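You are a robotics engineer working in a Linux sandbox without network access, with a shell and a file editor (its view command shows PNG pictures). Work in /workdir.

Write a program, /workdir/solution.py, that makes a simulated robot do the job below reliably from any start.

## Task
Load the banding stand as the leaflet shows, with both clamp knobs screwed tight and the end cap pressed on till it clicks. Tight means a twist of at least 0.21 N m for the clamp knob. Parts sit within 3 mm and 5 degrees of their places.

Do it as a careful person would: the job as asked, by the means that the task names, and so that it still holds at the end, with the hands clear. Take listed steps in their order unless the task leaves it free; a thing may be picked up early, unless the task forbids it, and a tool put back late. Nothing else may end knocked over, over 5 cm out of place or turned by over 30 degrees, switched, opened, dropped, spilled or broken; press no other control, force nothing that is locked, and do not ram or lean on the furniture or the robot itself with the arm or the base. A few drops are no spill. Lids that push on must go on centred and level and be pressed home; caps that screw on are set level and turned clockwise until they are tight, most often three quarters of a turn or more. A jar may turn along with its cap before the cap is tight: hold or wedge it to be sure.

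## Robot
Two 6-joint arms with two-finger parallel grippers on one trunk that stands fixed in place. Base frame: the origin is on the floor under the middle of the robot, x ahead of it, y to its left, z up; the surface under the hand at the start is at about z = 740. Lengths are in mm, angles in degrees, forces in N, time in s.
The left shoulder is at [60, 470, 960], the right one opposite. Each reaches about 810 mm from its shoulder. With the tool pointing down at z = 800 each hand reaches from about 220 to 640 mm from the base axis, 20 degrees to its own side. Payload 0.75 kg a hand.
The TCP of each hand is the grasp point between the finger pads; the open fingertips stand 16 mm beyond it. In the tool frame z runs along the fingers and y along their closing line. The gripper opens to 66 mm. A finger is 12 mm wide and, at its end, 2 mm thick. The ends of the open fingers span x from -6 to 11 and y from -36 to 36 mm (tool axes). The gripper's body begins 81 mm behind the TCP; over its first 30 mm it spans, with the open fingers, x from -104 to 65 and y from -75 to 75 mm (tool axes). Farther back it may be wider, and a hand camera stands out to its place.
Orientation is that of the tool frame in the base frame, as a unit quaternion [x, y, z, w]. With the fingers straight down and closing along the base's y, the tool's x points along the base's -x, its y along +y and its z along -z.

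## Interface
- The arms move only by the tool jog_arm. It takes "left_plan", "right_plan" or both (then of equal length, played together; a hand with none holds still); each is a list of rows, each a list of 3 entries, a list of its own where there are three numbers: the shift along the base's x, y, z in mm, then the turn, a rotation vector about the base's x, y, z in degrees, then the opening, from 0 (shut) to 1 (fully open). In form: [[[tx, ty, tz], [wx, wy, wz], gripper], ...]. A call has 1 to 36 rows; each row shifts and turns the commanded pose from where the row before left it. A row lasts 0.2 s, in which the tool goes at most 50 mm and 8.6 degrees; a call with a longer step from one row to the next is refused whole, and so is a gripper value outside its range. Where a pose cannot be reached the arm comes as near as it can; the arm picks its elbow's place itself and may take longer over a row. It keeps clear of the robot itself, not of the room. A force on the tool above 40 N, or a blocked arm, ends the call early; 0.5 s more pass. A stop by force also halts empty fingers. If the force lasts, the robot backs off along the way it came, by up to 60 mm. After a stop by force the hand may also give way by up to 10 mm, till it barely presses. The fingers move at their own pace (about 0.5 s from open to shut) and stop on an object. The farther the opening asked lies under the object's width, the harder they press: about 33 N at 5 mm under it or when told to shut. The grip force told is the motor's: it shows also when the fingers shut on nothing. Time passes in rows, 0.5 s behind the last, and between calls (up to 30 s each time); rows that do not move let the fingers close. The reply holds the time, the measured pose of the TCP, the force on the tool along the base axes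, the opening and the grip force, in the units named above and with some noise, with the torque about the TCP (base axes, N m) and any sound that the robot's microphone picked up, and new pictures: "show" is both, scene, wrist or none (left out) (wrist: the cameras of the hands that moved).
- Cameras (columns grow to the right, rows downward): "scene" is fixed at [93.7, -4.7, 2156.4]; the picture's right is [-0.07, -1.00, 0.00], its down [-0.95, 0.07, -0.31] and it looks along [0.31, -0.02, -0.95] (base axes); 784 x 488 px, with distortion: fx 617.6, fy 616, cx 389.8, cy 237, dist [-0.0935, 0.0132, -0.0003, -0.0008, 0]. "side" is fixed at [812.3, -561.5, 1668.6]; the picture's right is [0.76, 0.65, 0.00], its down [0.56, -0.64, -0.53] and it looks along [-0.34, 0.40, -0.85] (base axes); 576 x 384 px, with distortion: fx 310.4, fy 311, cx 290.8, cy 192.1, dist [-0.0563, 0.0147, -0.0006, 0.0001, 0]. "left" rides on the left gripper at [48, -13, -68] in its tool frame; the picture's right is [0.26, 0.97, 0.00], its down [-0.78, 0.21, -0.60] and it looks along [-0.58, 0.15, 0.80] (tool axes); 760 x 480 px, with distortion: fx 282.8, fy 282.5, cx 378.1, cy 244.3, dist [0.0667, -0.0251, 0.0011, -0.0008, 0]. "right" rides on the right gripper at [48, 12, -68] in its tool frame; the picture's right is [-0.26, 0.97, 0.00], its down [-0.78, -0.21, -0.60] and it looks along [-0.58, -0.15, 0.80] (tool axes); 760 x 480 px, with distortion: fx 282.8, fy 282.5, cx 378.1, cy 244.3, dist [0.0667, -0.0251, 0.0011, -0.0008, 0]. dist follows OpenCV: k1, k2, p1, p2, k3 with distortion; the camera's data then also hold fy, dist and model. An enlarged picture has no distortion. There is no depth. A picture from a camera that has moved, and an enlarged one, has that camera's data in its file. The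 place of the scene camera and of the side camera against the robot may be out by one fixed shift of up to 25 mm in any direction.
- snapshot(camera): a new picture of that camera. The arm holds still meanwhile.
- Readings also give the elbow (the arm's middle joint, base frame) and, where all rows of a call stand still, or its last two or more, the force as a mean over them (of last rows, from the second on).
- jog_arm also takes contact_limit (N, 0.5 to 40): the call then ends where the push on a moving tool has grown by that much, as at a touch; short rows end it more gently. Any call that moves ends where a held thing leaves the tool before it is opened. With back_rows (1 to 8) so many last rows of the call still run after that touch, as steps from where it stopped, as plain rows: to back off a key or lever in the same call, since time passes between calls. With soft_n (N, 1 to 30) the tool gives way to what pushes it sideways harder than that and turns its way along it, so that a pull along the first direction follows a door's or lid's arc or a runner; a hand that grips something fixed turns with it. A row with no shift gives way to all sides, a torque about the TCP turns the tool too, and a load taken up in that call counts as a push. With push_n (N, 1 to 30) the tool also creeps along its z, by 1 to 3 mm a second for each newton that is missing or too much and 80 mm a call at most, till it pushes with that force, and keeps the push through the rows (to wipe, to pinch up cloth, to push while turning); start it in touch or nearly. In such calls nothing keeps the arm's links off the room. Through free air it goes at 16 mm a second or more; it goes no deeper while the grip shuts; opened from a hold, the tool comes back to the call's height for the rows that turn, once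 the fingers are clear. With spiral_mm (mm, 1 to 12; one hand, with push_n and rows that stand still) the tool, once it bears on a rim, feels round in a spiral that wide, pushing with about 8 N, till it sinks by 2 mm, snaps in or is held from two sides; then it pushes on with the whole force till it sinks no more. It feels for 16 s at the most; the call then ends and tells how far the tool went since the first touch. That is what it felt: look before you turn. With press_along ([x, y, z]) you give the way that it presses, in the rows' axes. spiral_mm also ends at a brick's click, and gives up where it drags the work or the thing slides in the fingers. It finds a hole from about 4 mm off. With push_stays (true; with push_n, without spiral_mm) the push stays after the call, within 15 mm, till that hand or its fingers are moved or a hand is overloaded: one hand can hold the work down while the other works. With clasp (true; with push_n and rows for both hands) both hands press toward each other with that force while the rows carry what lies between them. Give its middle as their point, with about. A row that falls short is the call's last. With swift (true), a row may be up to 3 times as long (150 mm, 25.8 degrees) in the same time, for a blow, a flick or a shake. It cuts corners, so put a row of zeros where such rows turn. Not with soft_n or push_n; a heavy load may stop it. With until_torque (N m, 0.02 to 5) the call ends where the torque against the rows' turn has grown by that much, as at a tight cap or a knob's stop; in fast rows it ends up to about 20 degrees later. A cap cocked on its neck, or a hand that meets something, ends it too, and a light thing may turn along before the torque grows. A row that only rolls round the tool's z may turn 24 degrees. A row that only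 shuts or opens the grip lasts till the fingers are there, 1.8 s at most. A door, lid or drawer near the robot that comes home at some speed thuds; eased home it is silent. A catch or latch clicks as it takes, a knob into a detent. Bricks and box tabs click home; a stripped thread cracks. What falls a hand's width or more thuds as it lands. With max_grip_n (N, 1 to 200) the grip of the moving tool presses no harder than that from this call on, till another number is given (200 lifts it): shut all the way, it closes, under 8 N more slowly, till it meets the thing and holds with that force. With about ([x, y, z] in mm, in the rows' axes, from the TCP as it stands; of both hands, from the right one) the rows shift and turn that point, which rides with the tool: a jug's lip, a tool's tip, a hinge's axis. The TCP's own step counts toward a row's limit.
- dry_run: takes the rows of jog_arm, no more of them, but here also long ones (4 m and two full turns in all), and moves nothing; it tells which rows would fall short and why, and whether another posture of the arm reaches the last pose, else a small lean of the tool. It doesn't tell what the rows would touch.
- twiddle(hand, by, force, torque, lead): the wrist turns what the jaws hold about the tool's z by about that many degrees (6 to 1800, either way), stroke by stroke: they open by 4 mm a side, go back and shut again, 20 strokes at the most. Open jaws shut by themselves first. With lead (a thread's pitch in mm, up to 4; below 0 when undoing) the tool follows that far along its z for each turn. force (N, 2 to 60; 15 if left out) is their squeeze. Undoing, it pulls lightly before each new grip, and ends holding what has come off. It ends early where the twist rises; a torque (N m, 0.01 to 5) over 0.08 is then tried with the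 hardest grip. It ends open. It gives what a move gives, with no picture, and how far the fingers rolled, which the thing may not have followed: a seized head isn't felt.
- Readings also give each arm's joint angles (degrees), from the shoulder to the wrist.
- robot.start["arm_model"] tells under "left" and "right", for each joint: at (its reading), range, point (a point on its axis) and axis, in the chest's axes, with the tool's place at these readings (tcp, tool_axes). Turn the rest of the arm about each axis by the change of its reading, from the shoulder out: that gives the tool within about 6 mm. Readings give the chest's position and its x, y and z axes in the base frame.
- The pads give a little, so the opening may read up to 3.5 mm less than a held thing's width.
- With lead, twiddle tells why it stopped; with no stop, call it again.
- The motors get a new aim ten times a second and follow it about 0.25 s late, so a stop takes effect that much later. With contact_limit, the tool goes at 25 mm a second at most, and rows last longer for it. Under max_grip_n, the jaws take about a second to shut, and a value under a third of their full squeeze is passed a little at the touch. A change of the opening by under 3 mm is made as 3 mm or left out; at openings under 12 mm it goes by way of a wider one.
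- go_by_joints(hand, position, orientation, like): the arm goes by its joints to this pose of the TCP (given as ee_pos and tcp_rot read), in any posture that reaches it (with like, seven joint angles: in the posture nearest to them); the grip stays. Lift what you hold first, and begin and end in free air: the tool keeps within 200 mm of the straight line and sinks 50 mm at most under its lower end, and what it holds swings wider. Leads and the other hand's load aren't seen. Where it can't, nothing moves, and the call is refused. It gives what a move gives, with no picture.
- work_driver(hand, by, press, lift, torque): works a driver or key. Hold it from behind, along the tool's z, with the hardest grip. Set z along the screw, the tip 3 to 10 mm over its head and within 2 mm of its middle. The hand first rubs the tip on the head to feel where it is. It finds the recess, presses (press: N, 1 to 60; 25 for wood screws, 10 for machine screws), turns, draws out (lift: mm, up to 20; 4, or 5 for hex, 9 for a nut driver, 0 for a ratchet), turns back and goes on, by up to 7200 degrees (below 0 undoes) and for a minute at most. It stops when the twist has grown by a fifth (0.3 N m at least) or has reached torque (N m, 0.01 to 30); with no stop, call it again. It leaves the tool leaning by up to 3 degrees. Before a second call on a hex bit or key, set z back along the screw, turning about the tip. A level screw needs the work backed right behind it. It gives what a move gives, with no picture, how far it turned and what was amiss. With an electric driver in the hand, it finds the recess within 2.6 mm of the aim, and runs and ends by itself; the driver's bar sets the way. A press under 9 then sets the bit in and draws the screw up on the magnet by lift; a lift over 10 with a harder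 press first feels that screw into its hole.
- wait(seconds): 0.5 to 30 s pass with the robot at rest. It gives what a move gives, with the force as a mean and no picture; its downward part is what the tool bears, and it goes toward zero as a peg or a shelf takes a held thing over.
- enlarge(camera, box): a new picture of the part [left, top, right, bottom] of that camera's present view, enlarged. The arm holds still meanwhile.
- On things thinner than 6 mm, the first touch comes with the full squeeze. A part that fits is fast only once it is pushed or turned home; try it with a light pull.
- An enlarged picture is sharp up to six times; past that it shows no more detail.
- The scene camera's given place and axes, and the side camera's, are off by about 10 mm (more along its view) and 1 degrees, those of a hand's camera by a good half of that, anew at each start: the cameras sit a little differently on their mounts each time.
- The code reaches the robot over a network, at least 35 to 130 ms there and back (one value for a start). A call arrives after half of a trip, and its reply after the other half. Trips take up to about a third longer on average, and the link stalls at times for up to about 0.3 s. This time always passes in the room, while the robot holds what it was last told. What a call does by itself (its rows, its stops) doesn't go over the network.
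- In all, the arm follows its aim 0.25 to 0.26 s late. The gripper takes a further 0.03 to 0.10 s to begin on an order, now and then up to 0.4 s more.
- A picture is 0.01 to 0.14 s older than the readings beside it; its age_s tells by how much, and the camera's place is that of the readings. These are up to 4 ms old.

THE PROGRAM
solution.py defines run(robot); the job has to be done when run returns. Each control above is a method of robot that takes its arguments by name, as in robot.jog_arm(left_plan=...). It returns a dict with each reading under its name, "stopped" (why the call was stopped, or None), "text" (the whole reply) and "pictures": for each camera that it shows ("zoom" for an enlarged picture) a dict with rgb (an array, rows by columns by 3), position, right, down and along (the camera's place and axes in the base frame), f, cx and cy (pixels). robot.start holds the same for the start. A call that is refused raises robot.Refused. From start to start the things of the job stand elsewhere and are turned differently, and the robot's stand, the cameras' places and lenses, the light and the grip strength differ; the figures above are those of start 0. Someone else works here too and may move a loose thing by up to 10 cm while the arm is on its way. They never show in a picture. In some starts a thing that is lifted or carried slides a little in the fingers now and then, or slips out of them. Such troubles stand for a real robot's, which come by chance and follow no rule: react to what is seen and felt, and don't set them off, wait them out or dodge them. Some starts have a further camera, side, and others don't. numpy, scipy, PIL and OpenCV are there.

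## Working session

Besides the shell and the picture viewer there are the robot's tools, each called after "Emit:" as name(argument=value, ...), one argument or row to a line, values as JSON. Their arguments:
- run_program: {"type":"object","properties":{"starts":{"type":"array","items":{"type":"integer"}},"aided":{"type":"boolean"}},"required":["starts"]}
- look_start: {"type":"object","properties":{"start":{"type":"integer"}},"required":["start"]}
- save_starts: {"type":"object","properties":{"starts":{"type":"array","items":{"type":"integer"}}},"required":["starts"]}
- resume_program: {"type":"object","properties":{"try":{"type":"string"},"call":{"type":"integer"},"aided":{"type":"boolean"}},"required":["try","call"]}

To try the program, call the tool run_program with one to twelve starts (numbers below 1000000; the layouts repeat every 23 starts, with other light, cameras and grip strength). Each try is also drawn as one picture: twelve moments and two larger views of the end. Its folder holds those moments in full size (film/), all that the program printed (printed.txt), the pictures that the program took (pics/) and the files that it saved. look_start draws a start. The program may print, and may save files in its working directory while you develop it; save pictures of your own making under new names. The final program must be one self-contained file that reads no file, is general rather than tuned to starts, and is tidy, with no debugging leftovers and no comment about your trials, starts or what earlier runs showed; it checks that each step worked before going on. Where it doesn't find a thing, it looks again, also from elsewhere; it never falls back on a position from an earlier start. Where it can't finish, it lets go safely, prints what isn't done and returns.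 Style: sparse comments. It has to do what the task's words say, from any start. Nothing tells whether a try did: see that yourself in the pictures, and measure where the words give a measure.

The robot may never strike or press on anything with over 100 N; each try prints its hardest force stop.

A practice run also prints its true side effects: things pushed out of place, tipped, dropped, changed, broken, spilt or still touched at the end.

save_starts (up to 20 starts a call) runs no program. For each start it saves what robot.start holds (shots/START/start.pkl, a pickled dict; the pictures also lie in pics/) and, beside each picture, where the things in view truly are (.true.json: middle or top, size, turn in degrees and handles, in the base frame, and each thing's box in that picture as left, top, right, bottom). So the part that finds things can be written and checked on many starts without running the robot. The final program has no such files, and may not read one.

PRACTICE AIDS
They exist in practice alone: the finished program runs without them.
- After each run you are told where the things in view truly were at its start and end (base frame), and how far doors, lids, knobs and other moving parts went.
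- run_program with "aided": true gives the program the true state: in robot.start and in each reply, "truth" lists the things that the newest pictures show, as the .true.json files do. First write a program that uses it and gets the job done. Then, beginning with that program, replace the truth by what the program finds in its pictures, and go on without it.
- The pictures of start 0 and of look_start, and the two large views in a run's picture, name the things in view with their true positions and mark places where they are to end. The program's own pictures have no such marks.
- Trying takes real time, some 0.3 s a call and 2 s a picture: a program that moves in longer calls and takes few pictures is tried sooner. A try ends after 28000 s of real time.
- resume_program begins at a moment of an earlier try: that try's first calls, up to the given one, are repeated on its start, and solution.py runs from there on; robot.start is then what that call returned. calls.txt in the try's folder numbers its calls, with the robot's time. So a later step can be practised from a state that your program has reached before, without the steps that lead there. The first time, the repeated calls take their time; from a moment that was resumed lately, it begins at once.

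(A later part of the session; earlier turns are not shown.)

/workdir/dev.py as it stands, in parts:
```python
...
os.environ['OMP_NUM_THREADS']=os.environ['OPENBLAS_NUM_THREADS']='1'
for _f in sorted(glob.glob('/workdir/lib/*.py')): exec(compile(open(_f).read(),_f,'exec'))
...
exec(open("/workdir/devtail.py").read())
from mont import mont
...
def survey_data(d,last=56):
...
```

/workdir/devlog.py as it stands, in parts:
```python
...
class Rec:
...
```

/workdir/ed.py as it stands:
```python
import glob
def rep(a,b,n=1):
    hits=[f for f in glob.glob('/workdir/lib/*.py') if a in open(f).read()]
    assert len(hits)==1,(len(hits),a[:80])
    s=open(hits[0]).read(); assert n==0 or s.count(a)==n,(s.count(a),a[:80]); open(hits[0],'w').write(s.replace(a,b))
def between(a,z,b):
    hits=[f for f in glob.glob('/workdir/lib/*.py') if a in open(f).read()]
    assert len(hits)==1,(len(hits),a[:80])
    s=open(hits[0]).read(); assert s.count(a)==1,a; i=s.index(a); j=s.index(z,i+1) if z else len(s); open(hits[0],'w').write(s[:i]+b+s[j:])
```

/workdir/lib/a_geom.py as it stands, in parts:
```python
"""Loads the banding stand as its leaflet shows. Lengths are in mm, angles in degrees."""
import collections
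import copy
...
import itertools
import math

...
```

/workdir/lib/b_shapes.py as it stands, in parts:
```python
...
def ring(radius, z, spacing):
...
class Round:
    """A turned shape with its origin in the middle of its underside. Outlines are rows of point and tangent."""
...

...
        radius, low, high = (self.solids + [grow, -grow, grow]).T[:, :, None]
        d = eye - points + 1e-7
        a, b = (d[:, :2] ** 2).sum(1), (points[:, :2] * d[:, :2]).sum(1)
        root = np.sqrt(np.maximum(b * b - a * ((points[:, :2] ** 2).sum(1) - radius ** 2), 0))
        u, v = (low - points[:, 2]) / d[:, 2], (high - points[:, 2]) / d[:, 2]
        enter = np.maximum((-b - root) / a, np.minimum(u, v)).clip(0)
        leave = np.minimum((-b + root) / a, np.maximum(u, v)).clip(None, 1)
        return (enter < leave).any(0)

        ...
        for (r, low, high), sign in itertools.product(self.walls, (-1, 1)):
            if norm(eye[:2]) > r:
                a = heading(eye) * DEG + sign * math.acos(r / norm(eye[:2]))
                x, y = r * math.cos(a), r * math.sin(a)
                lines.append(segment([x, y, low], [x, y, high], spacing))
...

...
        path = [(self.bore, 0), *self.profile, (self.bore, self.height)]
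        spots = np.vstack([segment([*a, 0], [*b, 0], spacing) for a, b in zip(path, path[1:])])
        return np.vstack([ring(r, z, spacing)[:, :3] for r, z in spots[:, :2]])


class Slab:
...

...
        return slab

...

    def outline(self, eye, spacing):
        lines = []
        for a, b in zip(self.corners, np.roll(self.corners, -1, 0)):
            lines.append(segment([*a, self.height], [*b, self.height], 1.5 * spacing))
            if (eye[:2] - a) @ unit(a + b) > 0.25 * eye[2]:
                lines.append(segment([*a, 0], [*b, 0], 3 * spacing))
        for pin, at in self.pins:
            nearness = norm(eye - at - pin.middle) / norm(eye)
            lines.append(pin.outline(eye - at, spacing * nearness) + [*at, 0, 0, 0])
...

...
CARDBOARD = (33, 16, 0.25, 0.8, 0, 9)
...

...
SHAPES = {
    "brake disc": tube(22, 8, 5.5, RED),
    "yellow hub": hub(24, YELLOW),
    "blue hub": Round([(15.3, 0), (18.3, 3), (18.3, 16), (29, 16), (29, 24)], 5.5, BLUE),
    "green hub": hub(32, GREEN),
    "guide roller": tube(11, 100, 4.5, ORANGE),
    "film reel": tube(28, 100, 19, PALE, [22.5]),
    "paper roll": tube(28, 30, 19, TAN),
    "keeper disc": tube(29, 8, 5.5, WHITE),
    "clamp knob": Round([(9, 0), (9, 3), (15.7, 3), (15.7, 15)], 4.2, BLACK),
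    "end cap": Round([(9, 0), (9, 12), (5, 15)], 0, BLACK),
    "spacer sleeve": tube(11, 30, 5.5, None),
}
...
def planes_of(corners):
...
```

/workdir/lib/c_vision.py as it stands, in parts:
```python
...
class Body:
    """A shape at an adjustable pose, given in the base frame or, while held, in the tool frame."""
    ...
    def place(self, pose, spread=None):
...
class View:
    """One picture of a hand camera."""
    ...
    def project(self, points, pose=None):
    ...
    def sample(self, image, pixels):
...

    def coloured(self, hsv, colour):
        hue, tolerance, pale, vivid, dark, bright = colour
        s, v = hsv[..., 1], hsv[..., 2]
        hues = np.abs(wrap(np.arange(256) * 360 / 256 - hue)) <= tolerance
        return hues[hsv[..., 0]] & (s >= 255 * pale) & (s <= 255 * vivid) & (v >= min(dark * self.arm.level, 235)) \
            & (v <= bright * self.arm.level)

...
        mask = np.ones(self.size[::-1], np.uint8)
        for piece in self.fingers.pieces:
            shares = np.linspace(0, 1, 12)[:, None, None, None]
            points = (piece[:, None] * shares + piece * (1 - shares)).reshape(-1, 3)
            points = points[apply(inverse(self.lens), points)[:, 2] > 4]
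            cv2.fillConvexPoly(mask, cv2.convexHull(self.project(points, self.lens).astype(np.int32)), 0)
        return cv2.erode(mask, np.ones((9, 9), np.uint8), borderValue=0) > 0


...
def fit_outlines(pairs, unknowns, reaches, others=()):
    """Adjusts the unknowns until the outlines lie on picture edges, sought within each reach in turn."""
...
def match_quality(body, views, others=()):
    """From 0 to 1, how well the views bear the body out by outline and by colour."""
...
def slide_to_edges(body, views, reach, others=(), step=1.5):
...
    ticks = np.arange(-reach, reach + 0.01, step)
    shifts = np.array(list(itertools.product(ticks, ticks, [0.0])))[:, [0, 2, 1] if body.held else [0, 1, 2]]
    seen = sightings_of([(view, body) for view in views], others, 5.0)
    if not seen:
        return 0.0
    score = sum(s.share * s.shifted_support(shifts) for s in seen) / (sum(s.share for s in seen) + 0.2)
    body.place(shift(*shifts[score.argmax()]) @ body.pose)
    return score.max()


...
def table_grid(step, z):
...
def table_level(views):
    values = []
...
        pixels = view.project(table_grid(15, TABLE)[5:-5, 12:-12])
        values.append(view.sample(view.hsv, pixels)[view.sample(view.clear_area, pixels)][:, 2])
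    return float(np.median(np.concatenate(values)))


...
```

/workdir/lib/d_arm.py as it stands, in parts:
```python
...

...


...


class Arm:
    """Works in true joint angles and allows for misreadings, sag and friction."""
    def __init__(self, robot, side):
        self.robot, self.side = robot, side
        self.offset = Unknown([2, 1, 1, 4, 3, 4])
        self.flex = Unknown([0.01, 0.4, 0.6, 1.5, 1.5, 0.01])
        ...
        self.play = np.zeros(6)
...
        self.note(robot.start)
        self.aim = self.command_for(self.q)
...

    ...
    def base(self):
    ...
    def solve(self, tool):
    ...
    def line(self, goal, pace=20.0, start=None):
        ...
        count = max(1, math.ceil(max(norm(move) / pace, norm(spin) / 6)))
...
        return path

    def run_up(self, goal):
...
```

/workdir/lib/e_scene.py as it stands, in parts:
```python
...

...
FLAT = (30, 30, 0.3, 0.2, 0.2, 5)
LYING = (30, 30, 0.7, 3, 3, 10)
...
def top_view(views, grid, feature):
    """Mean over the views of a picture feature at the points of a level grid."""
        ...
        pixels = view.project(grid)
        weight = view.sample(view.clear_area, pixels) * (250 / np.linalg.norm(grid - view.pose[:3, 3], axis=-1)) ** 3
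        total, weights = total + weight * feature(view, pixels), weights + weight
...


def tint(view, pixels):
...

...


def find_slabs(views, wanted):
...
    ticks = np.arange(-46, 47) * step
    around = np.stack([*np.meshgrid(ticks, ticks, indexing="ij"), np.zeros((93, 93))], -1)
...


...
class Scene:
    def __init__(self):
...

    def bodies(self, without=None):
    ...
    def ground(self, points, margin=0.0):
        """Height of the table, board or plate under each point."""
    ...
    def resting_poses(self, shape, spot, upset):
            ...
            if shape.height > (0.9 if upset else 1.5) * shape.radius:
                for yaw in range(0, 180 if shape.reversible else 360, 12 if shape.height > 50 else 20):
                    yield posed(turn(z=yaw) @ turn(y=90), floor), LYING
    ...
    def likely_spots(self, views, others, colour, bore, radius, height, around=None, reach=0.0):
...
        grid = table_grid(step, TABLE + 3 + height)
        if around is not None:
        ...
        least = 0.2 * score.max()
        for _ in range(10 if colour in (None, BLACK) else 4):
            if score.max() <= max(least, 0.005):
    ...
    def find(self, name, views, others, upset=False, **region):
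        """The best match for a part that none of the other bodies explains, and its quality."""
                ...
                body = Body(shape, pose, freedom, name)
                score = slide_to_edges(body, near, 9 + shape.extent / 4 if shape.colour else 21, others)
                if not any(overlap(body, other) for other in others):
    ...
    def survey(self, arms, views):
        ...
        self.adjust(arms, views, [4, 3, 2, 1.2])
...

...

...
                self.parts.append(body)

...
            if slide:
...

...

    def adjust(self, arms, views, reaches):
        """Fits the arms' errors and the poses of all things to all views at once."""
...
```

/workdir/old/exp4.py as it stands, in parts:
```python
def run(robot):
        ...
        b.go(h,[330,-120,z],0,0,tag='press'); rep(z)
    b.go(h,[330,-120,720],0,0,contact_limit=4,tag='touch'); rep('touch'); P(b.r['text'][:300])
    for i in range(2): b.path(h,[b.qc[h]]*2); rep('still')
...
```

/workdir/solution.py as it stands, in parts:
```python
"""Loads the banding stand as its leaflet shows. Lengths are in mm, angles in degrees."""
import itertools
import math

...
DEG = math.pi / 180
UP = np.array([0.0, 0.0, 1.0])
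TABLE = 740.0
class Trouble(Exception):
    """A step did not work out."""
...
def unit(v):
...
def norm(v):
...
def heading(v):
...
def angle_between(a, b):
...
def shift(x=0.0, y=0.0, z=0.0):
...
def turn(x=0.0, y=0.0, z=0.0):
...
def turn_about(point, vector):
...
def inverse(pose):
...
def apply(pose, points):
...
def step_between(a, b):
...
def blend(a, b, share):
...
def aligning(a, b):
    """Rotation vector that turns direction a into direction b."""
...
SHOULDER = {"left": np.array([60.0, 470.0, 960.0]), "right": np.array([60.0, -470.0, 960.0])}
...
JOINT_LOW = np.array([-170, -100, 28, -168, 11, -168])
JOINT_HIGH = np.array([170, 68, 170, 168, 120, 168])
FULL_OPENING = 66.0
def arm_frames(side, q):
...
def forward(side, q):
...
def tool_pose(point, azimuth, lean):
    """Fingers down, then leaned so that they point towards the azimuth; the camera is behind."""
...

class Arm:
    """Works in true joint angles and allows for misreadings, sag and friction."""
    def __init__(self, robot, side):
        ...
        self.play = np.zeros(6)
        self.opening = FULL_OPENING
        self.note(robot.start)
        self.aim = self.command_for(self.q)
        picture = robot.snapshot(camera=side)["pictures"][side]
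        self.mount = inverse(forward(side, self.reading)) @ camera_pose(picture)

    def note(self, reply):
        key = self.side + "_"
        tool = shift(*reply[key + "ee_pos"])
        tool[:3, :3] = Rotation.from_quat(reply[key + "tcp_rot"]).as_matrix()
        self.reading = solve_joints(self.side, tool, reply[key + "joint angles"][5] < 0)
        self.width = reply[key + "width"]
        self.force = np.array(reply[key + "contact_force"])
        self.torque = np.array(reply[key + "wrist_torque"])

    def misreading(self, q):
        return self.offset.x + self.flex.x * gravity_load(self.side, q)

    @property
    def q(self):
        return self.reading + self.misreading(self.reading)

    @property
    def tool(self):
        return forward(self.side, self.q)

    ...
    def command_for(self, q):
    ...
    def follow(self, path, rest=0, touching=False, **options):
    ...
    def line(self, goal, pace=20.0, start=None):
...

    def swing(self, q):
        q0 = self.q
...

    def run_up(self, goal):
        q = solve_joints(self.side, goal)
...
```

View /workdir/v/a.png

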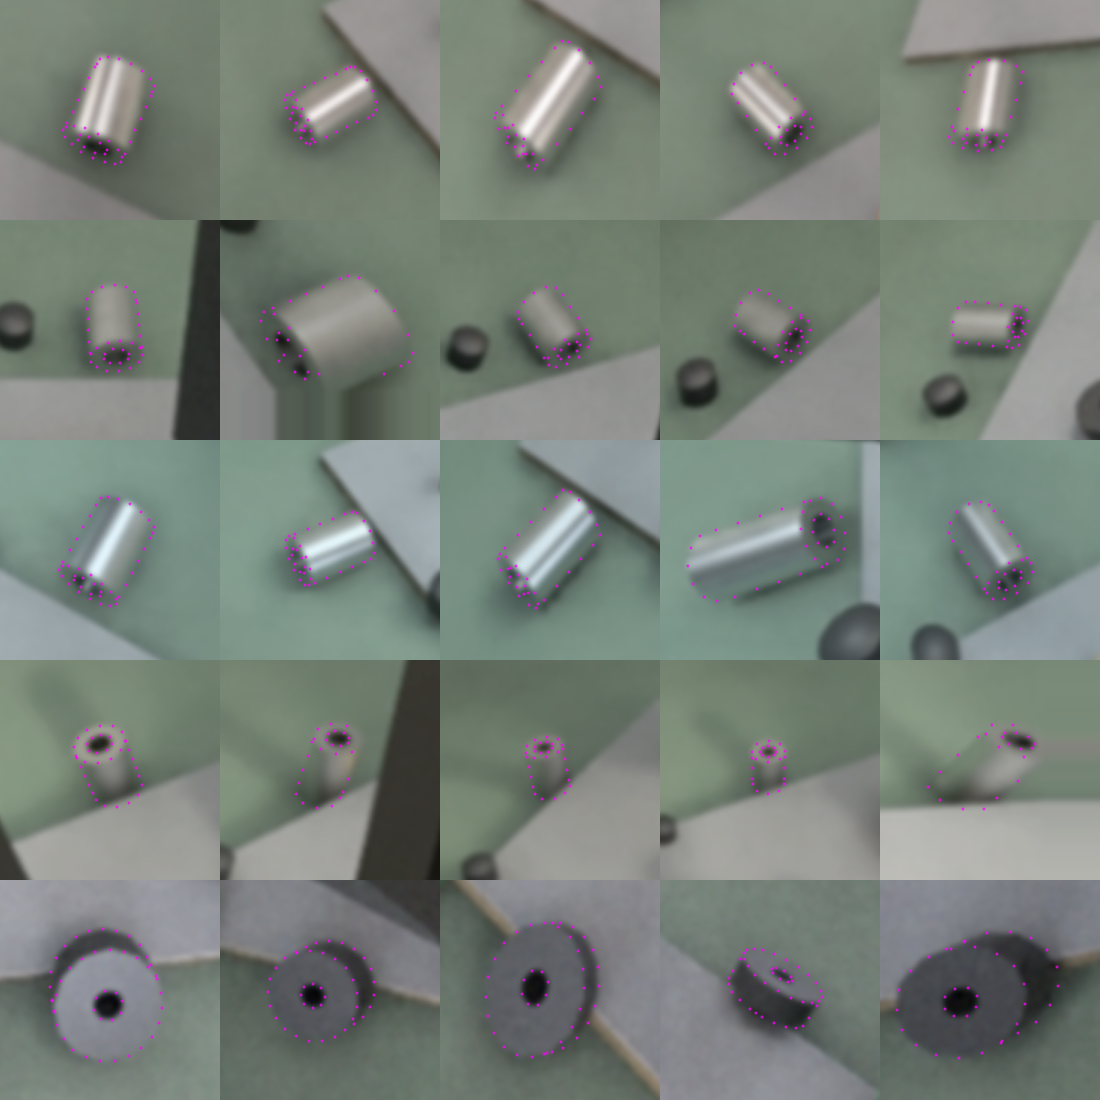

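```bash
cd /workdir && python - <<'E'
from ed import *
rep("BLACK = (0, 180, 0, 0.3, 0, 0.68)","BLACK = (0, 180, 0, 0.3, 0, 0.75)")
rep("range(4 if colour else 12)","range(10 if colour in (None, BLACK) else 4)")
rep("9 + shape.extent / 4, others)","9 + shape.extent / 4 if shape.colour else 21, others)")
rep("12 if shape.height > 50 else 30","12 if shape.height > 50 else 20")
rep('''    """Shifts a body in the level plane to where most of its outline meets edges."""''','''    """Shifts a body, level or else along the finger pads, to where most of its outline meets edges."""''')
rep("itertools.product(ticks, ticks, [0.0])))","itertools.product(ticks, ticks, [0.0])))[:, [0, 2, 1] if body.held else [0, 1, 2]]")
between("def find_slabs(","    ticks = np.arange(-46",'''def oddness_map(views):
    """From above: 0 where the bare table shows, up to 1 elsewhere."""
    grid, usual = table_grid(MAP_STEP, TABLE + 9), {}
    for view in views:
        pixels = view.project(grid[10:-15:4, 45:-45:4])
        usual.setdefault(view.arm, []).append(tint(view, pixels)[view.sample(view.clear_area, pixels)])
    for arm, tints in usual.items():
        tints = np.vstack(tints)
        usual[arm] = np.median(tints[tints[:, 1] >= np.median(tints[:, 1])], 0)
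    return top_view(views, grid, lambda v, p: np.minimum(np.linalg.norm(tint(v, p) - usual[v.arm], axis=-1) / 0.015, 1))


def find_slabs(views, wanted):
    """Finds plates as rectangles of another colour than the table's."""
    step, odd = MAP_STEP, oddness_map(views)
    grid = table_grid(step, TABLE + 9)
''')
rep("FLAT = (30","MAP_STEP = 4\nFLAT = (30")
rep("        step = 4\n        grid = table_grid(step, TABLE + 3","        step = MAP_STEP\n        grid = table_grid(step, TABLE + 3")
rep("weight = view.sample(view.clear_area(), pixels)","weight = view.sample(view.clear_area, pixels)")
rep("view.clear_area()","view.clear_area",0)
rep("    def clear_area(self):","    @functools.cached_property\n    def clear_area(self):")
rep("import itertools\n","import functools\nimport itertools\n")
rep("        self.level = 110.0\n","")
rep("min(dark * self.level, 235)","min(dark * self.arm.level, 235)")
rep("bright * self.level","bright * self.arm.level")
rep("""            for view in own:
                view.level = arm.level
""","")
between("        for name in SHAPES:\n            for _ in","    def adjust(",'''        self.cluttered = cv2.blur(oddness_map(views), (21, 21))
        self.take_stock(views, 0.55)
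        self.adjust(arms, views, [1.2, 0.8, 0.6])
        self.take_stock(views, 0.5)

    def missing(self):
        names = list(SHAPES) + ["clamp knob"]
        for part in self.parts + self.loaded:
            names.remove(part.name)
        return names

    def take_stock(self, views, least, upset=False):
        for name in self.missing():
            body, quality = self.find(name, views, self.bodies(), upset)
            if quality > least:
                self.parts.append(body)

    def confirm(self, body, views, reach, spread, least=0.4):
        """Corrects a body's pose from close views; tells whether it is there."""
        others, trials = self.bodies(body), []
        for slide in (False, True):
            trial = Body(body.shape, body.pose, spread, held=body.held)
            if slide:
                slide_to_edges(trial, views, reach, others, 0.75)
            fit_outlines([(view, trial) for view in views], [trial.change], [1.2, 0.8, 0.5, 0.4], others)
            trials.append((match_quality(trial, views, others) - 0.03 * slide, trial.pose))
        quality, pose = max(trials, key=lambda trial: trial[0])
        log("confirm", body.name, round(quality, 2), *step_between(body.pose, pose))  #D
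        if quality > least:
            body.place(pose)
        return quality > least

    def free_spots(self, without):
        grid = table_grid(MAP_STEP, TABLE)
        spots = grid[::8, ::8][self.cluttered[::8, ::8] < 0.45]
        spots = spots[(spots[:, 0] > 280) & (spots[:, 0] < 460) & (self.ground(spots, 45) == TABLE)]
        for part in self.parts:
            if part is not without:
                spots = spots[np.linalg.norm((spots - part.middle)[:, :2], axis=1) > part.shape.extent + 55]
        return spots

''')
rep("self.stand, self.slabs, self.parts = None, [], []","self.stand = self.cluttered = None\n        self.slabs, self.parts, self.loaded = [], [], []")
rep("        self.opening = FULL_OPENING\n","        self.opening, self.level, self.held = FULL_OPENING, 110.0, None\n")
rep('''        self.torque = np.array(reply[key + "wrist_torque"])
''','''        self.torque = np.array(reply[key + "wrist_torque"])
        self.text = reply["text"]
''')
rep('''            self.aim = self.command_for(self.q)
        return reply
''','''            self.aim = self.command_for(self.q)
        if reply["stopped"]: log("STOP", reply["stopped"][:130])  #D
        if self.held and self.width < GRIPS[self.held.name].width - 9:
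            raise Trouble(f"the {self.held.name} slipped out of the fingers")
        return reply["stopped"]

    def move(self, path, rest=0):
        if self.follow(path, rest):
            raise Trouble("the arm was stopped on its way")

    def grip(self, opening, **options):
        self.opening = float(np.clip(opening, 0, FULL_OPENING))
        self.follow([], rest=1, touching=True, **options)

    def look(self):
        return View(self, self.robot.snapshot(camera=self.side)["pictures"][self.side])

    def magnify(self, view, point, times):
        half = view.size / (2 * times)
        middle = np.clip(view.project(point), half, view.size - half)
        frame = [int(edge) for edge in (*middle - half, *middle + half)]
        return View(self, self.robot.enlarge(camera=self.side, box=frame)["pictures"]["zoom"])
''')
rep('''        return [self.solve(blend(start, goal, (i + 1) / count)) for i in range(count)]
''','''        path = [self.solve(blend(start, goal, (i + 1) / count)) for i in range(count)]
        if any(q is None for q in path):
            raise Trouble("a pose is out of reach")
        return path
''')
between("    def swing(self, q):","    def run_up","")
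rep("class Arm:",'''def swing(start, end):
    count = max(1, math.ceil(np.max(np.abs(end - start) / [3.5, 3.5, 5, 7, 7, 7])))
    return [start + (end - start) * (i + 1) / count for i in range(count)]


def within_limits(q):
    return q is not None and np.all((q > JOINT_LOW) & (q < JOINT_HIGH))


class Arm:''')
rep("import functools\n","import collections\nimport functools\n")
E
cat > lib/f_plan.py <<'E'
# ---------------------------------------------------------------- planning

# width between the pads, height of the lowest fingertip corner over the part's underside, length in touch
Grip = collections.namedtuple("Grip", "width low length")
GRIPS = {
    "brake disc": Grip(44, 1.3, 6), "keeper disc": Grip(58, 1.3, 6),
    "yellow hub": Grip(36.6, 10.5, 10), "green hub": Grip(36.6, 12, 17), "blue hub": Grip(58, 10, 14),
    "film reel": Grip(56, 70, 25), "paper roll": Grip(56, 7, 22),
    "guide roller": Grip(22, 74, 25), "spacer sleeve": Grip(22, 7, 22),
    "clamp knob": Grip(31.4, 3.5, 11), "end cap": Grip(18, 2.5, 9),
}
HAND_BOXES = np.array([[[-36, -75, -97], [32, 75, -81]], [[-42, -45, -200], [42, 45, -97]],
                       [[36, -28, -100], [66, 28, -62]], [[-104, -23, -135], [-30, 23, -99]]], float)
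CARRIAGE = box((-24, 24), (0, 32), (-85, -62))
JAW_PLANES = [planes_of(piece) for piece in (FINGER, KNUCKLE, CARRIAGE)]
HAND_CORNERS = np.vstack([box(*limits.T) for limits in HAND_BOXES])
Hold = collections.namedtuple("Hold", "cost tool opening")
Transfer = collections.namedtuple("Transfer", "cost arm source target goal")


def grasp_pose(name, lean):
    """The tool in the part's frame, leaning so far from the part's axis."""
    grip, height = GRIPS[name], SHAPES[name].height
    pad = np.array([3.15 + 5.15 * math.sin(2 * lean * DEG), 0, 16 - grip.length / 6 - 4 * (60 < abs(lean) < 120)])
    tool = turn(y=180 - lean) @ shift(*-pad)
    tips = apply(tool, FINGER[:2])[:, 2]
    if abs(lean) <= 60:
        return shift(z=grip.low - tips.min()) @ tool
    return shift(z=height / 2 if abs(lean) < 120 else height - 2 - tips.max()) @ tool


def distance_to_segment(points, a, b):
    along = np.clip((points - a) @ (b - a) / ((b - a) @ (b - a)), 0, 1)
    return np.linalg.norm(points - a - along[:, None] * (b - a), axis=1)


class Obstacles:
    """Tells how much room an arm has to spare."""

    def __init__(self, scene, without=None):
        self.scene = scene
        self.points = np.vstack([apply(body.pose, body.shape.skin(5.0)) for body in scene.bodies(without) if not body.held])
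        self.leaflet = max([scene.stand.middle[0] + 170] + [p.middle[0] + 45 for p in scene.parts if not p.held])

    @staticmethod
    def hand_room(local, width):
        jaw = np.stack([local[:, 0], np.abs(local[:, 1]) - width / 2, local[:, 2]], 1)
        jaw = jaw[(np.abs(jaw - [0, 15, -35]) < [55, 45, 80]).all(1)]
        rooms = [(jaw @ planes[:, :3].T + planes[:, 3]).max(1).min(initial=30) - need
                 for planes, need in zip(JAW_PLANES, (1.5, 3, 4))]
        local = local[local[:, 2] < -30]
        outside = np.maximum(HAND_BOXES[:, :1] - local, local - HAND_BOXES[:, 1:]).clip(0)
        return min(*rooms, math.sqrt((outside ** 2).sum(-1).min(initial=1200)) - 5)

    def room(self, arm, q, width, held=None):
        elbow, wrist, tool = arm.base() @ arm_frames(arm.side, q)
        points = self.points[np.abs(self.points[:, :2] - (tool[:2, 3] + wrist[:2, 3]) / 2).max(1) < 260]
        rooms = [self.hand_room(apply(inverse(tool), points), width),
                 distance_to_segment(points[::3], wrist[:3, 3], elbow[:3, 3]).min(initial=99) - 58]
        corners = apply(tool, HAND_CORNERS)
        tips = apply(tool, np.vstack([(np.vstack([FINGER, KNUCKLE]) + [0, width / 2, 0]) * [1, s, 1] for s in (-1, 1)]))
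        rooms += [(corners[:, 2] - self.scene.ground(corners)).min() - 5,
                  20 * ((tips[:, 2] - self.scene.ground(tips)).min() - 0.2),
                  (self.leaflet + 0.15 * (corners[:, 2] - TABLE) - corners[:, 0])[corners[:, 2] < TABLE + 290].min(initial=99),
                  corners[corners[:, 2] < TABLE + 200, 0].min(initial=999) - 200]
        if held:
            local, shape = apply(inverse(tool @ held.pose), points), held.shape
            rooms.append(np.maximum(np.hypot(local[:, 0], local[:, 1]) - shape.radius,
                                    np.abs(local[:, 2] - shape.height / 2) - shape.height / 2).min(initial=99) - 2)
            rim = apply(tool @ held.pose, np.vstack([ring(r, z, 20)[:, :3] for r, z in shape.profile]))
            rooms.append((rim[:, 2] - self.scene.ground(rim)).min() - 2)
        return min(rooms)

    def route(self, arm, goal):
        """A joint path to the goal, over the things in between."""
        def raised(q, height):
            tool = arm.forward(q)
            rise = max(0.0, height - tool[2, 3])
            straight = arm.solve(shift(z=rise) @ tool)
            if within_limits(straight) and np.abs(straight - q).max() < 60:
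                return straight
            return q - np.array([0, 1, 0, 0, 0, 0]) * rise / norm((tool[:3, 3] - SHOULDER[arm.side])[:2]) / DEG

        start, width, options = arm.q, max(arm.width, arm.opening), []
        first, last = (self.room(arm, q, width, arm.held) for q in (start, goal))
        for height in TABLE + np.array([0, 70, 110, 150, 190, 230, 270, 320]):
            stops = [start, raised(start, height), raised(goal, height), goal]
            path = [q for a, b in zip(stops, stops[1:]) if np.abs(a - b).max() > 0.01 for q in swing(a, b)] or [goal]
            fine = np.array([(a + b) / 2 if half else b for a, b in zip([start] + path, path) for half in (1, 0)])
            spare = math.inf
            for i, q in enumerate(fine):
                need = min(16, first - 2 + 3 * i, last - 2 + 3 * (len(fine) - 1 - i))
                spare = min(spare, self.room(arm, q, width, arm.held) - need)
                if spare < -12:
                    break
            if spare >= 0:
                return path
            options.append((spare, path))
        spare, path = max(options, key=lambda option: option[0])
        if spare < -12:
            raise Trouble("no free way for the arm")
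        return path


def posture_cost(q):
    return (max(0, 55 - q[2]) / 14) ** 2 + (max(0, 28 - q[4]) / 10) ** 2 + (q[3] / 80) ** 2 + (q[5] / 140) ** 4


def approach_poses(tool, part):
    """Where the hand stops on its way to a grasp: for a first look, and just clear of the part."""
    axis = part.pose[:3, 2] * np.sign(part.pose[2, 2])
    axis = axis if axis[2] > 0.6 else unit(UP - tool[2, 1] * tool[:3, 1])
    top = max((apply(part.pose, ring(r, z, 20)[:, :3]) @ axis).max() for r, z in part.shape.profile)
    near = shift(*axis * (top - (apply(tool, FINGER[:2]) @ axis).min() + 3)) @ tool @ shift(z=-8)
    return [shift(z=10) @ near @ shift(z=-55), near]


def best_hold(arm, obstacles, tools, passage, widths, extra=None):
    """The tool pose whose passage suits the arm best and leaves the most room."""
    rated, best = [], None
    for tool in tools:
        if tool[2, 2] > -0.55 or not within_limits(arm.solve(tool)):
            continue
        path = [arm.solve(pose) for pose in passage(tool)]
        if all(within_limits(q) for q in path) and np.abs(np.diff(path, axis=0)).max() < 45:
            lean = angle_between(tool[:3, 2], -UP)
            cost = max(map(posture_cost, path)) + ((lean - 15) / 28) ** 2 + (tool[2, 1] / 0.2) ** 2 + 2 * max(0, tool[2, 0])
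            rated.append((cost, tool, path))
    for cost, tool, path in sorted(rated, key=lambda item: item[0]):
        for rank, width in enumerate(widths):
            if best and cost + 0.7 * rank >= best.cost:
                break
            room = math.inf
            for q in path[::-1]:
                room = min(room, obstacles.room(arm, q, width))
                if room < 0:
                    break
            else:
                total = cost + 0.7 * rank + 3 * math.exp(-room / 3) + (extra(arm, tool) if extra else 0)
                if not best or total < best.cost:
                    best = Hold(total, tool, width)
    return best


def subdivided(poses, pace):
    out = poses[:1]
    for a, b in zip(poses, poses[1:]):
        count = max(1, math.ceil(norm(b[:3, 3] - a[:3, 3]) / pace))
        out += [shift(*(b - a)[:3, 3] * (i + 1) / count) @ a for i in range(count)]
    return out


class Place:
    """Where a part rests or is to rest; on a post, entry is the height it must come down from."""

    def __init__(self, name, pose, entry=None):
        self.part, self.entry, self.holds = Body(SHAPES[name], pose, FLAT, name), entry, {}

    def passage(self, tool):
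        if self.entry is None:
            return subdivided(approach_poses(tool, self.part) + [tool], 30)
        above = shift(z=self.entry + 16) @ tool
        return subdivided([shift(z=8) @ above @ shift(z=-18), above, tool], 30)

    def hold_with(self, arm, obstacles, grasps):
        width, pose = GRIPS[self.part.name].width, self.part.pose
        widths = sorted({min(width + spare, FULL_OPENING) for spare in (14, 7)}, reverse=True)
        tools = [pose @ turn(z=yaw) @ grasp for grasp in grasps for yaw in range(0, 360, 10)]
        return best_hold(arm, obstacles, tools, self.passage, widths)

    def hold(self, arm, obstacles, lean):
        if (arm, lean) not in self.holds:
            shape, grasp = self.part.shape, grasp_pose(self.part.name, lean)
            grasps = [grasp] + [turn_about(shape.middle, [180, 0, 0]) @ grasp] * (shape.reversible and self.part.tilt > 30)
            self.holds[arm, lean] = self.hold_with(arm, obstacles, grasps)
        return self.holds[arm, lean]


def plan_transfer(scene, arms, part, seat):
    """The first pick-and-place of the cheapest way to the seat, by way of the table where need be."""
    obstacles, shape = Obstacles(scene, part), part.shape
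    upright = part.tilt < 50
    leans = [0, 10, 18, 25, 31, 37, 43]
    if not upright:
        leans += [49, 55, 70, 90, 110, 131, 137, -37, -43, -49, -55, -131, -137]
    skin = shape.skin(4.0)
    leans = [lean for lean in leans
             if Obstacles.hand_room(apply(inverse(grasp_pose(part.name, lean)), skin), GRIPS[part.name].width + 7) > -0.5]

    @functools.cache
    def transfer(a, b):
        options = []
        for arm, lean in itertools.product(arms, leans):
            ends = [a, b] if b is not seat else [b, a]
            if all(end.hold(arm, obstacles, lean) for end in ends):
                source, target = a.hold(arm, obstacles, lean), b.hold(arm, obstacles, lean)
                options.append(Transfer(source.cost + target.cost + 2, arm, source, target, b))
        return min(options, key=lambda option: option.cost, default=None)

    def cheapest(chains):
        rated = [(sum(transfer(*leg).cost for leg in zip(chain, chain[1:])), transfer(*chain[:2]))
                 for chain in chains if all(transfer(*leg) for leg in zip(chain, chain[1:]))]
        return min(rated, key=lambda item: item[0], default=(math.inf, None))

    def spots_near(*wishes):
        spots = scene.free_spots(part)
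        return spots[sorted({np.linalg.norm(spots[:, :2] - wish, axis=1).argmin() for wish in wishes if len(spots)})]

    start = Place(part.name, part.pose)
    chains = [[start, seat]]
    if cheapest(chains)[0] > 7:
        side = np.sign(part.middle[1])
        stands = [Place(part.name, shift(*spot)) for spot in spots_near((340, 0), (300, 70), (300, -70), (370, 300 * side))]
        chains += [[start, stand, seat] for stand in stands]
        if cheapest(chains)[0] > 16:
            stops = list(stands)
            if not upright and shape.height > 0.9 * shape.radius:
                stops += [Place(part.name, shift(*spot + shape.radius * UP) @ turn(z=yaw) @ turn(y=90) @ shift(*-shape.middle))
                          for spot in spots_near((380, 230 * side)) for yaw in range(0, 180 if shape.reversible else 360, 30)]
            chains += [[start, stop, stand, seat] for stop in stops for stand in stands if stop is not stand]
            chains += [[start, stop, seat] for stop in stops]
    cost, first = cheapest(chains)
    if first is None:
        raise Trouble(f"no way to grasp the {part.name}")
    log("plan", part.name, first.arm.side, round(cost, 1), "direct" if first.goal is seat else first.goal.part.middle, "tilt", round(part.tilt), *[(round(h.cost, 1), round(angle_between(h.tool[:3, 2], -UP)), first.arm.solve(h.tool).round().astype(int).tolist()) for h in (first.source, first.target)])  #D
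    return first


E
cat > lib/g_job.py <<'E'
# ---------------------------------------------------------------- the job

TALL, MIDDLE, SHORT = range(3)
# the leaflet's steps: part, post, height of its underside over the plate
LEAFLET = [
    ("spacer sleeve", SHORT, 0), ("brake disc", TALL, 0),
    ("green hub", SHORT, 30), ("yellow hub", TALL, 8),
    ("paper roll", SHORT, 38), ("film reel", TALL, 16),
    ("guide roller", MIDDLE, 0), ("keeper disc", SHORT, 68), ("blue hub", TALL, 100),
    ("end cap", MIDDLE, 101), ("clamp knob", SHORT, 76), ("clamp knob", TALL, 124),
]
# poses of the left hand (point, azimuth, lean); the right hand takes their mirror images
PARK = (250, 400, 1050), 0, 0
SURVEY = [
    ((330, 330, 1100), 0, 10), ((310, 70, 1100), -15, 14), ((400, 110, 1050), -65, 25), ((410, 40, 980), -20, 3),
    ((500, 190, 970), 10, -3), ((400, 180, 1050), 70, 10), ((420, 250, 1010), 35, 30), ((430, 350, 970), -10, 0),
    ((560, 340, 980), 0, -3), ((520, 500, 1000), 5, 0), ((480, 430, 1050), -85, 28), ((570, 370, 975), -140, 0),
    ((480, 200, 980), -150, 5),
]


def mirrored(arm, point, azimuth, lean):
    sign = 1 if arm.side == "left" else -1
    return tool_pose(np.multiply(point, [1, sign, 1]), sign * azimuth, lean)


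class Job:
    def __init__(self, robot):
        self.arms = [Arm(robot, side) for side in SHOULDER]
        self.scene = Scene()

    # ------------------------------------------------------------ getting about

    def go(self, arm, tool, rest=1):
        for other in self.arms:
            if other is not arm:
                self.park(other)
        goal = arm.solve(tool)
        if goal is None:
            raise Trouble("a pose is out of reach")
        arm.move(Obstacles(self.scene).route(arm, goal), rest)

    def park(self, arm):
        goal = arm.solve(mirrored(arm, *PARK))
        if np.abs(goal - arm.q).max() > 12:
            arm.move(Obstacles(self.scene).route(arm, goal) if self.scene.stand else swing(arm.q, goal))

    # ------------------------------------------------------------ looking

    def overview(self, offset=(0, 0, 0)):
        views = []
        for arm in self.arms:
            for other in self.arms:
                self.park(other)
            for pose, opening in zip(SURVEY, itertools.cycle((66, 0, 66, 25))):
                goal = arm.solve(shift(*offset) @ mirrored(arm, *pose))
                if within_limits(goal):
                    arm.opening = opening
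                    arm.move(swing(arm.q, goal), rest=2)
                    views.append(arm.look())
        return views

    def close_views(self, point, distance):
        """Pictures of a point from three sides."""
        arm = min(self.arms, key=lambda arm: norm(point - SHOULDER[arm.side]))
        obstacles, views = Obstacles(self.scene), []
        arm.opening = FULL_OPENING
        for aside in (-50, 0, 50):
            azimuth = heading(point - SHOULDER[arm.side]) + aside
            for further, lean in itertools.product((0, 40, 90), (0, 10, 20, 30, 40)):
                tool = tool_pose(point, azimuth, lean) @ shift(0.2 * distance - 20, 0, -distance - further)
                q = arm.solve(tool)
                if within_limits(q) and obstacles.room(arm, q, FULL_OPENING) > 18:
                    self.go(arm, tool)
                    views.append(arm.look())
                    break
        return views

    def look_for(self, name, around, reach):
        """Seeks a part near a point, at first from afar if the reach is wide."""
        scene = self.scene
        for distance in (230, 130) if reach > 40 else (130,):
            views = self.close_views(around, distance)
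            body, quality = scene.find(name, views, scene.bodies(), True, around=around, reach=reach) if views else (None, 0)
            log("look_for", name, distance, round(quality, 2), body and (body.middle, round(body.tilt)))  #D
            if quality < 0.2:
                return False
            around, reach = body.middle, 40
        if quality > 0.4:
            scene.parts.append(body)
        return quality > 0.4

    def find_missing(self, views=None):
        scene = self.scene
        for offset in ((0, 0, 0), (-70, 40, 10), (40, -40, 0)):
            if not scene.missing():
                return
            if views is None:
                views = self.overview(offset)
                scene.take_stock(views, 0.55, True)
            for name in scene.missing():
                refuted = []
                for _ in range(3):
                    guess, quality = scene.find(name, views, scene.bodies() + refuted, True)
                    if quality < 0.1 or self.look_for(name, guess.middle, 40):
                        break
                    refuted.append(guess)
            views = None

    # ------------------------------------------------------------ handling

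    def check_resting(self, part, view):
        spread = (2, 2, 0.6, 0.3, 0.3, 3) if part.tilt < 3 else (2, 2, 0.8, 2, 2, 3)
        if not self.scene.confirm(part, [view], 7, spread, 0.3):
            self.scene.parts.remove(part)
            self.last_seen = part.middle
            raise Trouble(f"the {part.name} is not where it was")

    def check_held(self, arm, view):
        part, spread = arm.held, (3, 0.6, 3, 1.5, 6, 1.5)
        if self.scene.confirm(part, [view], 7, spread, 0.5):
            return
        trials = [Body(part.shape, turn_about([3, 0, 10], [0, pitch, 0]) @ part.pose, held=True) for pitch in range(-40, 41, 4)]
        part.place(max(trials, key=lambda trial: slide_to_edges(trial, [view], 14, (), 0.75)).pose)
        if not self.scene.confirm(part, [view], 2, spread, 0.25):
            raise Trouble(f"the {part.name} cannot be made out in the fingers")

    def pick(self, arm, part, hold):
        arm.opening = FULL_OPENING
        planned, tool = part.pose, hold.tool
        for stage in (0, 1):
            pose = approach_poses(tool, part)[stage]
            if stage:
                arm.opening = hold.opening
                arm.move(arm.line(pose), rest=2)
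            else:
                self.go(arm, pose)
            self.check_resting(part, arm.look())
            tool = shift(*part.middle) @ turn(*aligning(planned[:3, 2], part.pose[:3, 2])) \
                @ shift(*-apply(planned, part.shape.middle)) @ hold.tool
        above = approach_poses(tool, part)[1] @ shift(z=8)
        arm.follow(arm.line(above, 8) + arm.line(shift(z=0.5) @ tool, 8, above), contact_limit=14)
        for _ in range(3):
            error = arm.tool[:3, 3] - tool[:3, 3]
            log("pick err", error, arm.force)  #D
            if abs(error[2]) < 1.3 and norm(error) < 2.4:
                break
            arm.follow(arm.run_up(tool), contact_limit=14)
        if norm(arm.tool[:3, 3] - tool[:3, 3]) > 4:
            raise Trouble(f"the fingers do not get round the {part.name}")
        arm.grip(0)
        log("width", arm.width, GRIPS[part.name].width)  #D
        if not -5 < arm.width - GRIPS[part.name].width < 3:
            raise Trouble(f"the fingers missed the {part.name}")
        lifted = shift(*unit((above - tool)[:3, 3]) * 32) @ arm.tool
        part.place(inverse(arm.tool) @ part.pose)
        part.place(shift(y=-part.middle[1]) @ part.pose)
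        arm.held, part.held = part, True
        arm.move(arm.line(lifted, 8), rest=1)
        self.check_held(arm, arm.look())

    def tool_for(self, arm, pose, like):
        """The tool pose that brings the held part onto a pose's axis, turned about it like the given one."""
        part = arm.held
        axis = (like @ part.pose)[:3, 2]
        wanted = pose[:3, 2] * (-1 if part.shape.reversible and axis @ pose[:3, 2] < 0 else 1)
        tool = turn(*aligning(axis, wanted)) @ like
        return shift(*apply(pose, part.shape.middle) - apply(tool, part.middle)) @ tool

    def let_go(self, arm, opening):
        part, arm.held = arm.held, None
        part.held = False
        part.place(arm.tool @ part.pose, FLAT)
        if part.shape.reversible and part.tilt > 90:
            part.place(part.pose @ turn_about(part.shape.middle, [180, 0, 0]))
        arm.grip(opening)
        return part

    def put_down(self, arm, place, hold):
        self.go(arm, shift(z=28) @ self.tool_for(arm, place.part.pose, hold.tool))
        self.check_held(arm, arm.look())
        tool = self.tool_for(arm, place.part.pose, hold.tool)
        arm.move(arm.line(shift(z=8) @ tool, 10))
        arm.follow(arm.line(shift(z=-1) @ tool, 4), touching=True)
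        log("put", *step_between(tool, arm.tool), arm.force)  #D
        part = self.let_go(arm, hold.opening)
        part.place(shift(*(part.middle - place.part.middle)[:2]) @ place.part.pose)
        arm.move(arm.line(shift(z=8) @ approach_poses(arm.tool, part)[1], 10))

    def post_top(self, post):
        pin, at = STAND.pins[post]
        return apply(self.scene.stand.pose, at + pin.height * UP)

    def aim_at_post(self, arm, post, view):
        """Where the post's top is, as this arm sees it from here."""
        scene = self.scene
        if not scene.confirm(scene.stand, [view], 8, (1.5, 1.5, 0.4, 0.02, 0.02, 0.5), 0.3):
            raise Trouble("the stand is not where it was")
        pin, at = STAND.pins[post]
        tip = Round([(r, max(z - pin.height + 25, 0)) for r, z in pin.profile])
        body = Body(tip, shift(*self.post_top(post) - 25 * UP), (0.7, 0.7, 0.4, 0.01, 0.01, 0.01))
        others = [Body(shape, scene.stand.pose @ shift(*at)) for shape, at in scene.stand.shape.pins[3:]] + [arm.held] * bool(arm.held)
        close = arm.magnify(view, body.middle, 3)
        fit_outlines([(close, body)], [body.change], [0.7, 0.5, 0.3, 0.25], others)
        log("tip", body.change.x[:3], round(match_quality(body, [close], others), 2))  #D
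        return body.middle + 12.5 * UP

    def home_in(self, arm, tool, point, tolerance):
        """Brings a point of the tool frame to where it is at the given tool pose."""
        for attempt in range(7):
            arm.move(arm.run_up(tool))
            error = apply(arm.tool, point) - apply(tool, point)
            log("home", error)  #D
            if norm(error[:2]) < tolerance + 0.08 * attempt:
                return

    def lower(self, arm, tool, pace, limit=None):
        """Goes down towards a pose; returns how far the hand stays above it."""
        arm.follow(arm.line(tool, pace), touching=True, **({"contact_limit": limit} if limit else {}))
        log("lower", *step_between(tool, arm.tool), arm.force, arm.width)  #D
        return arm.tool[2, 3] - tool[2, 3]

    def thread_on(self, arm, post, seat, hold):
        """Gets the held part's bore over the top of a post."""
        part = arm.held
        for attempt in range(5):
            hover = seat.passage(self.tool_for(arm, seat.part.pose, hold.tool))[0]
            if attempt:
                arm.move(arm.line(shift(z=14) @ arm.tool, 7))
                arm.move(arm.line(hover), rest=1)
            else:
                self.go(arm, hover)
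            view = arm.look()
            self.check_held(arm, view)
            top = self.aim_at_post(arm, post, view)
            tool = self.tool_for(arm, shift(*top + 3 * UP), hold.tool)
            self.home_in(arm, tool, apply(inverse(tool), top + 3 * UP), 1.2 if part.shape.bore > 5 else 0.45)
            depth = 5
            if self.lower(arm, shift(z=tool[2, 3] - 3 - depth - arm.tool[2, 3]) @ arm.tool, 3) < depth - 2.5:
                return top
        raise Trouble(f"the {part.name} does not go onto its post")

    def mount(self, arm, post, seat, hold):
        scene, part = self.scene, arm.held
        top = self.thread_on(arm, post, seat, hold)
        checkpoint(self, "on " + part.name, locals())  #D
        tool = self.tool_for(arm, shift(*top - seat.entry * UP), hold.tool)
        for _ in range(4):
            if self.lower(arm, shift(z=-0.5) @ tool, 10, 14) < 2.5:
                break
        else:
            raise Trouble(f"the {part.name} sticks on its post")
        self.let_go(arm, hold.opening)
        far, near = approach_poses(arm.tool, part)
        arm.move(arm.line(near, 10) + arm.line(far, 20, near), rest=1)
        if not scene.confirm(part, [arm.look()], 3, (1, 1, 2, 1, 1, 1), 0.25):
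            log("NOT SEEN on post")  #D
        log("seated", part.pose[:3, 3] - (top - seat.entry * UP), part.tilt)  #D
        self.count_as_loaded(part, post, seat)

    def count_as_loaded(self, part, post, seat):
        scene, (pin, at) = self.scene, STAND.pins[post]
        scene.parts.remove(part)
        scene.loaded.append(part)
        scene.stand.shape = scene.stand.shape.with_pin(part.shape, at + (pin.height - seat.entry) * UP)

    def load(self, name, post, height):
        scene = self.scene
        for _ in range(6):
            pin, at = STAND.pins[post]
            seat = Place(name, shift(*apply(scene.stand.pose, at + height * UP)), pin.height - height)
            part = min((part for part in scene.parts if part.name == name), key=lambda part: part.middle[1])
            step = plan_transfer(scene, self.arms, part, seat)
            self.pick(step.arm, part, step.source)
            if step.goal is seat:
                return self.mount(step.arm, post, seat, step.target)
            self.put_down(step.arm, step.goal, step.target)

    def work(self):
        if not self.scene.stand:
            views = self.overview()
            self.scene.survey(self.arms, views)
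            log("survey", self.scene.missing())  #D
            self.find_missing(views)
            del views
        for step in LEAFLET[len(self.scene.loaded):]:
            checkpoint(self, step[0])  #D
            self.load(*step)


def run(robot):
    Job(robot).work()
E
python - <<'E'
from ed import *
rep('''    def hides(self, points, eye, grow=-0.15):
        return np.any([pin.hides(points - at, eye - at, grow) for pin, at in self.pins], 0)
''','''    def with_pin(self, pin, at):
        slab = copy.copy(self)
        slab.pins = self.pins + [(pin, at)]
        return slab

    def hides(self, points, eye, grow=-0.15):
        return np.any([pin.hides(points - at, eye - at, grow) for pin, at in self.pins], 0)
''')
rep('''+ [*at, 0, 0, 0])
        return np.vstack(lines)
''','''+ [*at, 0, 0, 0])
        lines = np.vstack(lines)
        return lines[~self.hides(lines[:, :3], eye)]
''')
rep("import collections\n","import collections\nimport copy\n")
rep("    def skin(self, spacing):\n        path","    @functools.cache\n    def skin(self, spacing):\n        path")
E
cat > devtail.py <<'E'

# ======== practice only
import os, sys, pickle, time, traceback
np.set_printoptions(precision=1, suppress=True, linewidth=220)
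cv2.setNumThreads(1)
_R = None; _LOG = None
def log(*a):
    print(getattr(_R, 'n', ''), *a, file=_LOG, flush=True)
class _P(pickle.Pickler):
    def persistent_id(s, o):
        if o is _R and o is not None: return ('robot',)
        if isinstance(o, type) and globals().get(o.__name__) is o and o.__module__ == Job.__module__: return ('cls', o.__name__)
        if isinstance(o, Round):
            for k, v in SHAPES.items():
                if v is o: return ('shape', k)
class _U(pickle.Unpickler):
    def persistent_load(s, p): return _R if p[0] == 'robot' else globals()[p[1]] if p[0] == 'cls' else SHAPES[p[1]]
def checkpoint(job, tag, extra=None):
    log('==== CHECKPOINT', tag, 't', _R.last.get('t'), 'cpu', round(time.process_time()))
    if _LOG: _P(open(f'ck{_R.n}.pkl', 'wb')).dump((job, {k: v for k, v in (extra or {}).items() if k != 'self'}))
def restore(d, n): return _U(open(f'/workdir/runs/{d}/ck{n}.pkl', 'rb')).load()
def run(robot):
    global _R, _LOG
    _LOG = open('out.txt', 'w'); _R = Rec(robot, RESUME[1] if RESUME else 0)
    try:
        job, extra = restore(*RESUME) if RESUME else (Job(_R), {})
        if 'experiment' in globals(): experiment(job, _R, **extra)
        else: job.work()
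        log('END t', _R.last.get('t'), 'cpu', round(time.process_time()))
    except Exception:
        log(traceback.format_exc()); print(traceback.format_exc()[-300:])
E
cat > build.py <<'E'
import sys,glob,re
src=''.join(open(f).read() for f in sorted(glob.glob('/workdir/lib/*.py')))
a=sys.argv[1:]
if a[:1]==['final']: src=''.join(l for l in src.splitlines(True) if not l.rstrip().endswith('#D'))
else:
    src=src.replace('import collections\n','import os; os.environ["OPENBLAS_NUM_THREADS"]="1"\nimport collections\n',1)
    src+=open('/workdir/devlog.py').read()+open('/workdir/devtail.py').read()+f'RESUME={(a[0],int(a[1])) if a else None}\n'
    if len(a)>2: src+=open(a[2]).read()
compile(src,'solution.py','exec'); open('/workdir/solution.py','w').write(src)
E
sed -i 's/^from devlog import \*/from devlog import *\nexec(open("\/workdir\/devtail.py").read())/' dev.py
cat > t6.py <<'E'
from dev import *
for d in sys.argv[1:]:
    arms,views,T=survey_data(d); S=Scene(); S.survey(arms,views); print(d,S.missing(),len(S.free_spots(None)))
    J=Job.__new__(Job); J.scene=S; J.arms=arms; t0=time.time()
    for name,post,height in LEAFLET:
        pin,at=STAND.pins[post]; P=[p for p in S.parts if p.name==name]
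        if not P: continue
        part=min(P,key=lambda p:p.middle[1])
        for k in range(4):
            seat=Place(name,shift(*apply(S.stand.pose,at+height*UP)),pin.height-height)
            try: st=plan_transfer(S,arms,part,seat)
            except Trouble as e: print('FAIL',e,part.middle,part.tilt); break
            if st.goal is seat: break
            part.place(st.goal.part.pose)
        J.count_as_loaded(part,post,seat)
    print('time',time.time()-t0)
E
python t6.py runs/008_start0
```

```text
runs/008_start0 ['spacer sleeve'] 139
 plan brake disc left 6.4 direct tilt 0 (np.float64(2.0), 43, [-51, 60, 59, 44, 76, -118]) (np.float64(2.5), 43, [-64, 67, 44, 7, 26, -9])
 plan green hub left 4.6 [326.   4. 756.] tilt 0 (np.float64(0.1), 10, [-18, 26, 113, 0, 30, 2]) (np.float64(0.0), 10, [-60, 45, 78, 1, 47, -1])
 plan green hub right 2.4 direct tilt 0 (np.float64(0.2), 25, [57, 41, 90, 20, 27, -39]) (np.float64(0.2), 25, [33, 51, 61, 10, 45, -23])
 plan yellow hub right 5.2 direct tilt 0 (np.float64(1.0), 31, [4, 34, 105, -51, 32, 97]) (np.float64(2.2), 31, [29, 32, 105, 44, 46, -113])
 plan paper roll right 2.9 direct tilt 0 (np.float64(0.1), 25, [-7, 44, 83, 7, 28, -12]) (np.float64(0.8), 25, [33, 50, 60, 10, 45, -23])
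 plan film reel left 4.0 [326.   4. 790.] tilt 0 (np.float64(0.0), 18, [-11, 29, 95, 1, 38, -2]) (np.float64(0.0), 18, [-60, 35, 86, 1, 41, -1])
 plan film reel right 2.0 direct tilt 0 (np.float64(0.0), 18, [61, 36, 84, -1, 42, 1]) (np.float64(0.0), 18, [43, 17, 110, -2, 34, 5])
 plan guide roller left 4.1 [326.   4. 790.] tilt 0 (np.float64(0.0), 18, [-31, 48, 59, 1, 55, -1]) (np.float64(0.0), 18, [-60, 34, 86, 1, 41, -1])
 plan guide roller right 2.1 direct tilt 0 (np.float64(0.0), 10, [61, 40, 74, -1, 56, 1]) (np.float64(0.1), 10, [39, 37, 76, -4, 57, 21])
 plan keeper disc right 3.6 direct tilt 0 (np.float64(0.1), 18, [5, 33, 105, 17, 26, -39]) (np.float64(1.5), 18, [35, 53, 49, 2, 60, -6])
 plan blue hub left 5.1 [326.   4. 752.] tilt 0 (np.float64(0.0), 18, [-30, 33, 102, 7, 27, -16]) (np.float64(0.0), 18, [-60, 41, 87, 1, 33, -1])
 plan blue hub right 3.0 direct tilt 0 (np.float64(0.0), 18, [61, 42, 85, -1, 34, 2]) (np.float64(1.0), 18, [43, 14, 109, -2, 38, 5])
 plan end cap right 2.9 direct tilt 0 (np.float64(0.2), 10, [17, 28, 114, -3, 27, 10]) (np.float64(0.7), 10, [39, 35, 74, -4, 61, 21])
 plan clamp knob right 3.9 direct tilt 0 (np.float64(0.4), 25, [9, 46, 78, 1, 30, -2]) (np.float64(1.6), 25, [34, 47, 60, 3, 48, -7])
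 plan clamp knob left 5.6 [326.    4.  747.5] tilt 0 (np.float64(0.0), 18, [-24, 44, 80, 2, 37, -5]) (np.float64(0.0), 18, [-60, 42, 87, 1, 32, -1])
 plan clamp knob right 3.6 direct tilt 0 (np.float64(0.0), 10, [61, 47, 76, -1, 47, 1]) (np.float64(1.6), 10, [44, 17, 100, -3, 53, 16])
time 17.43452000617981
```

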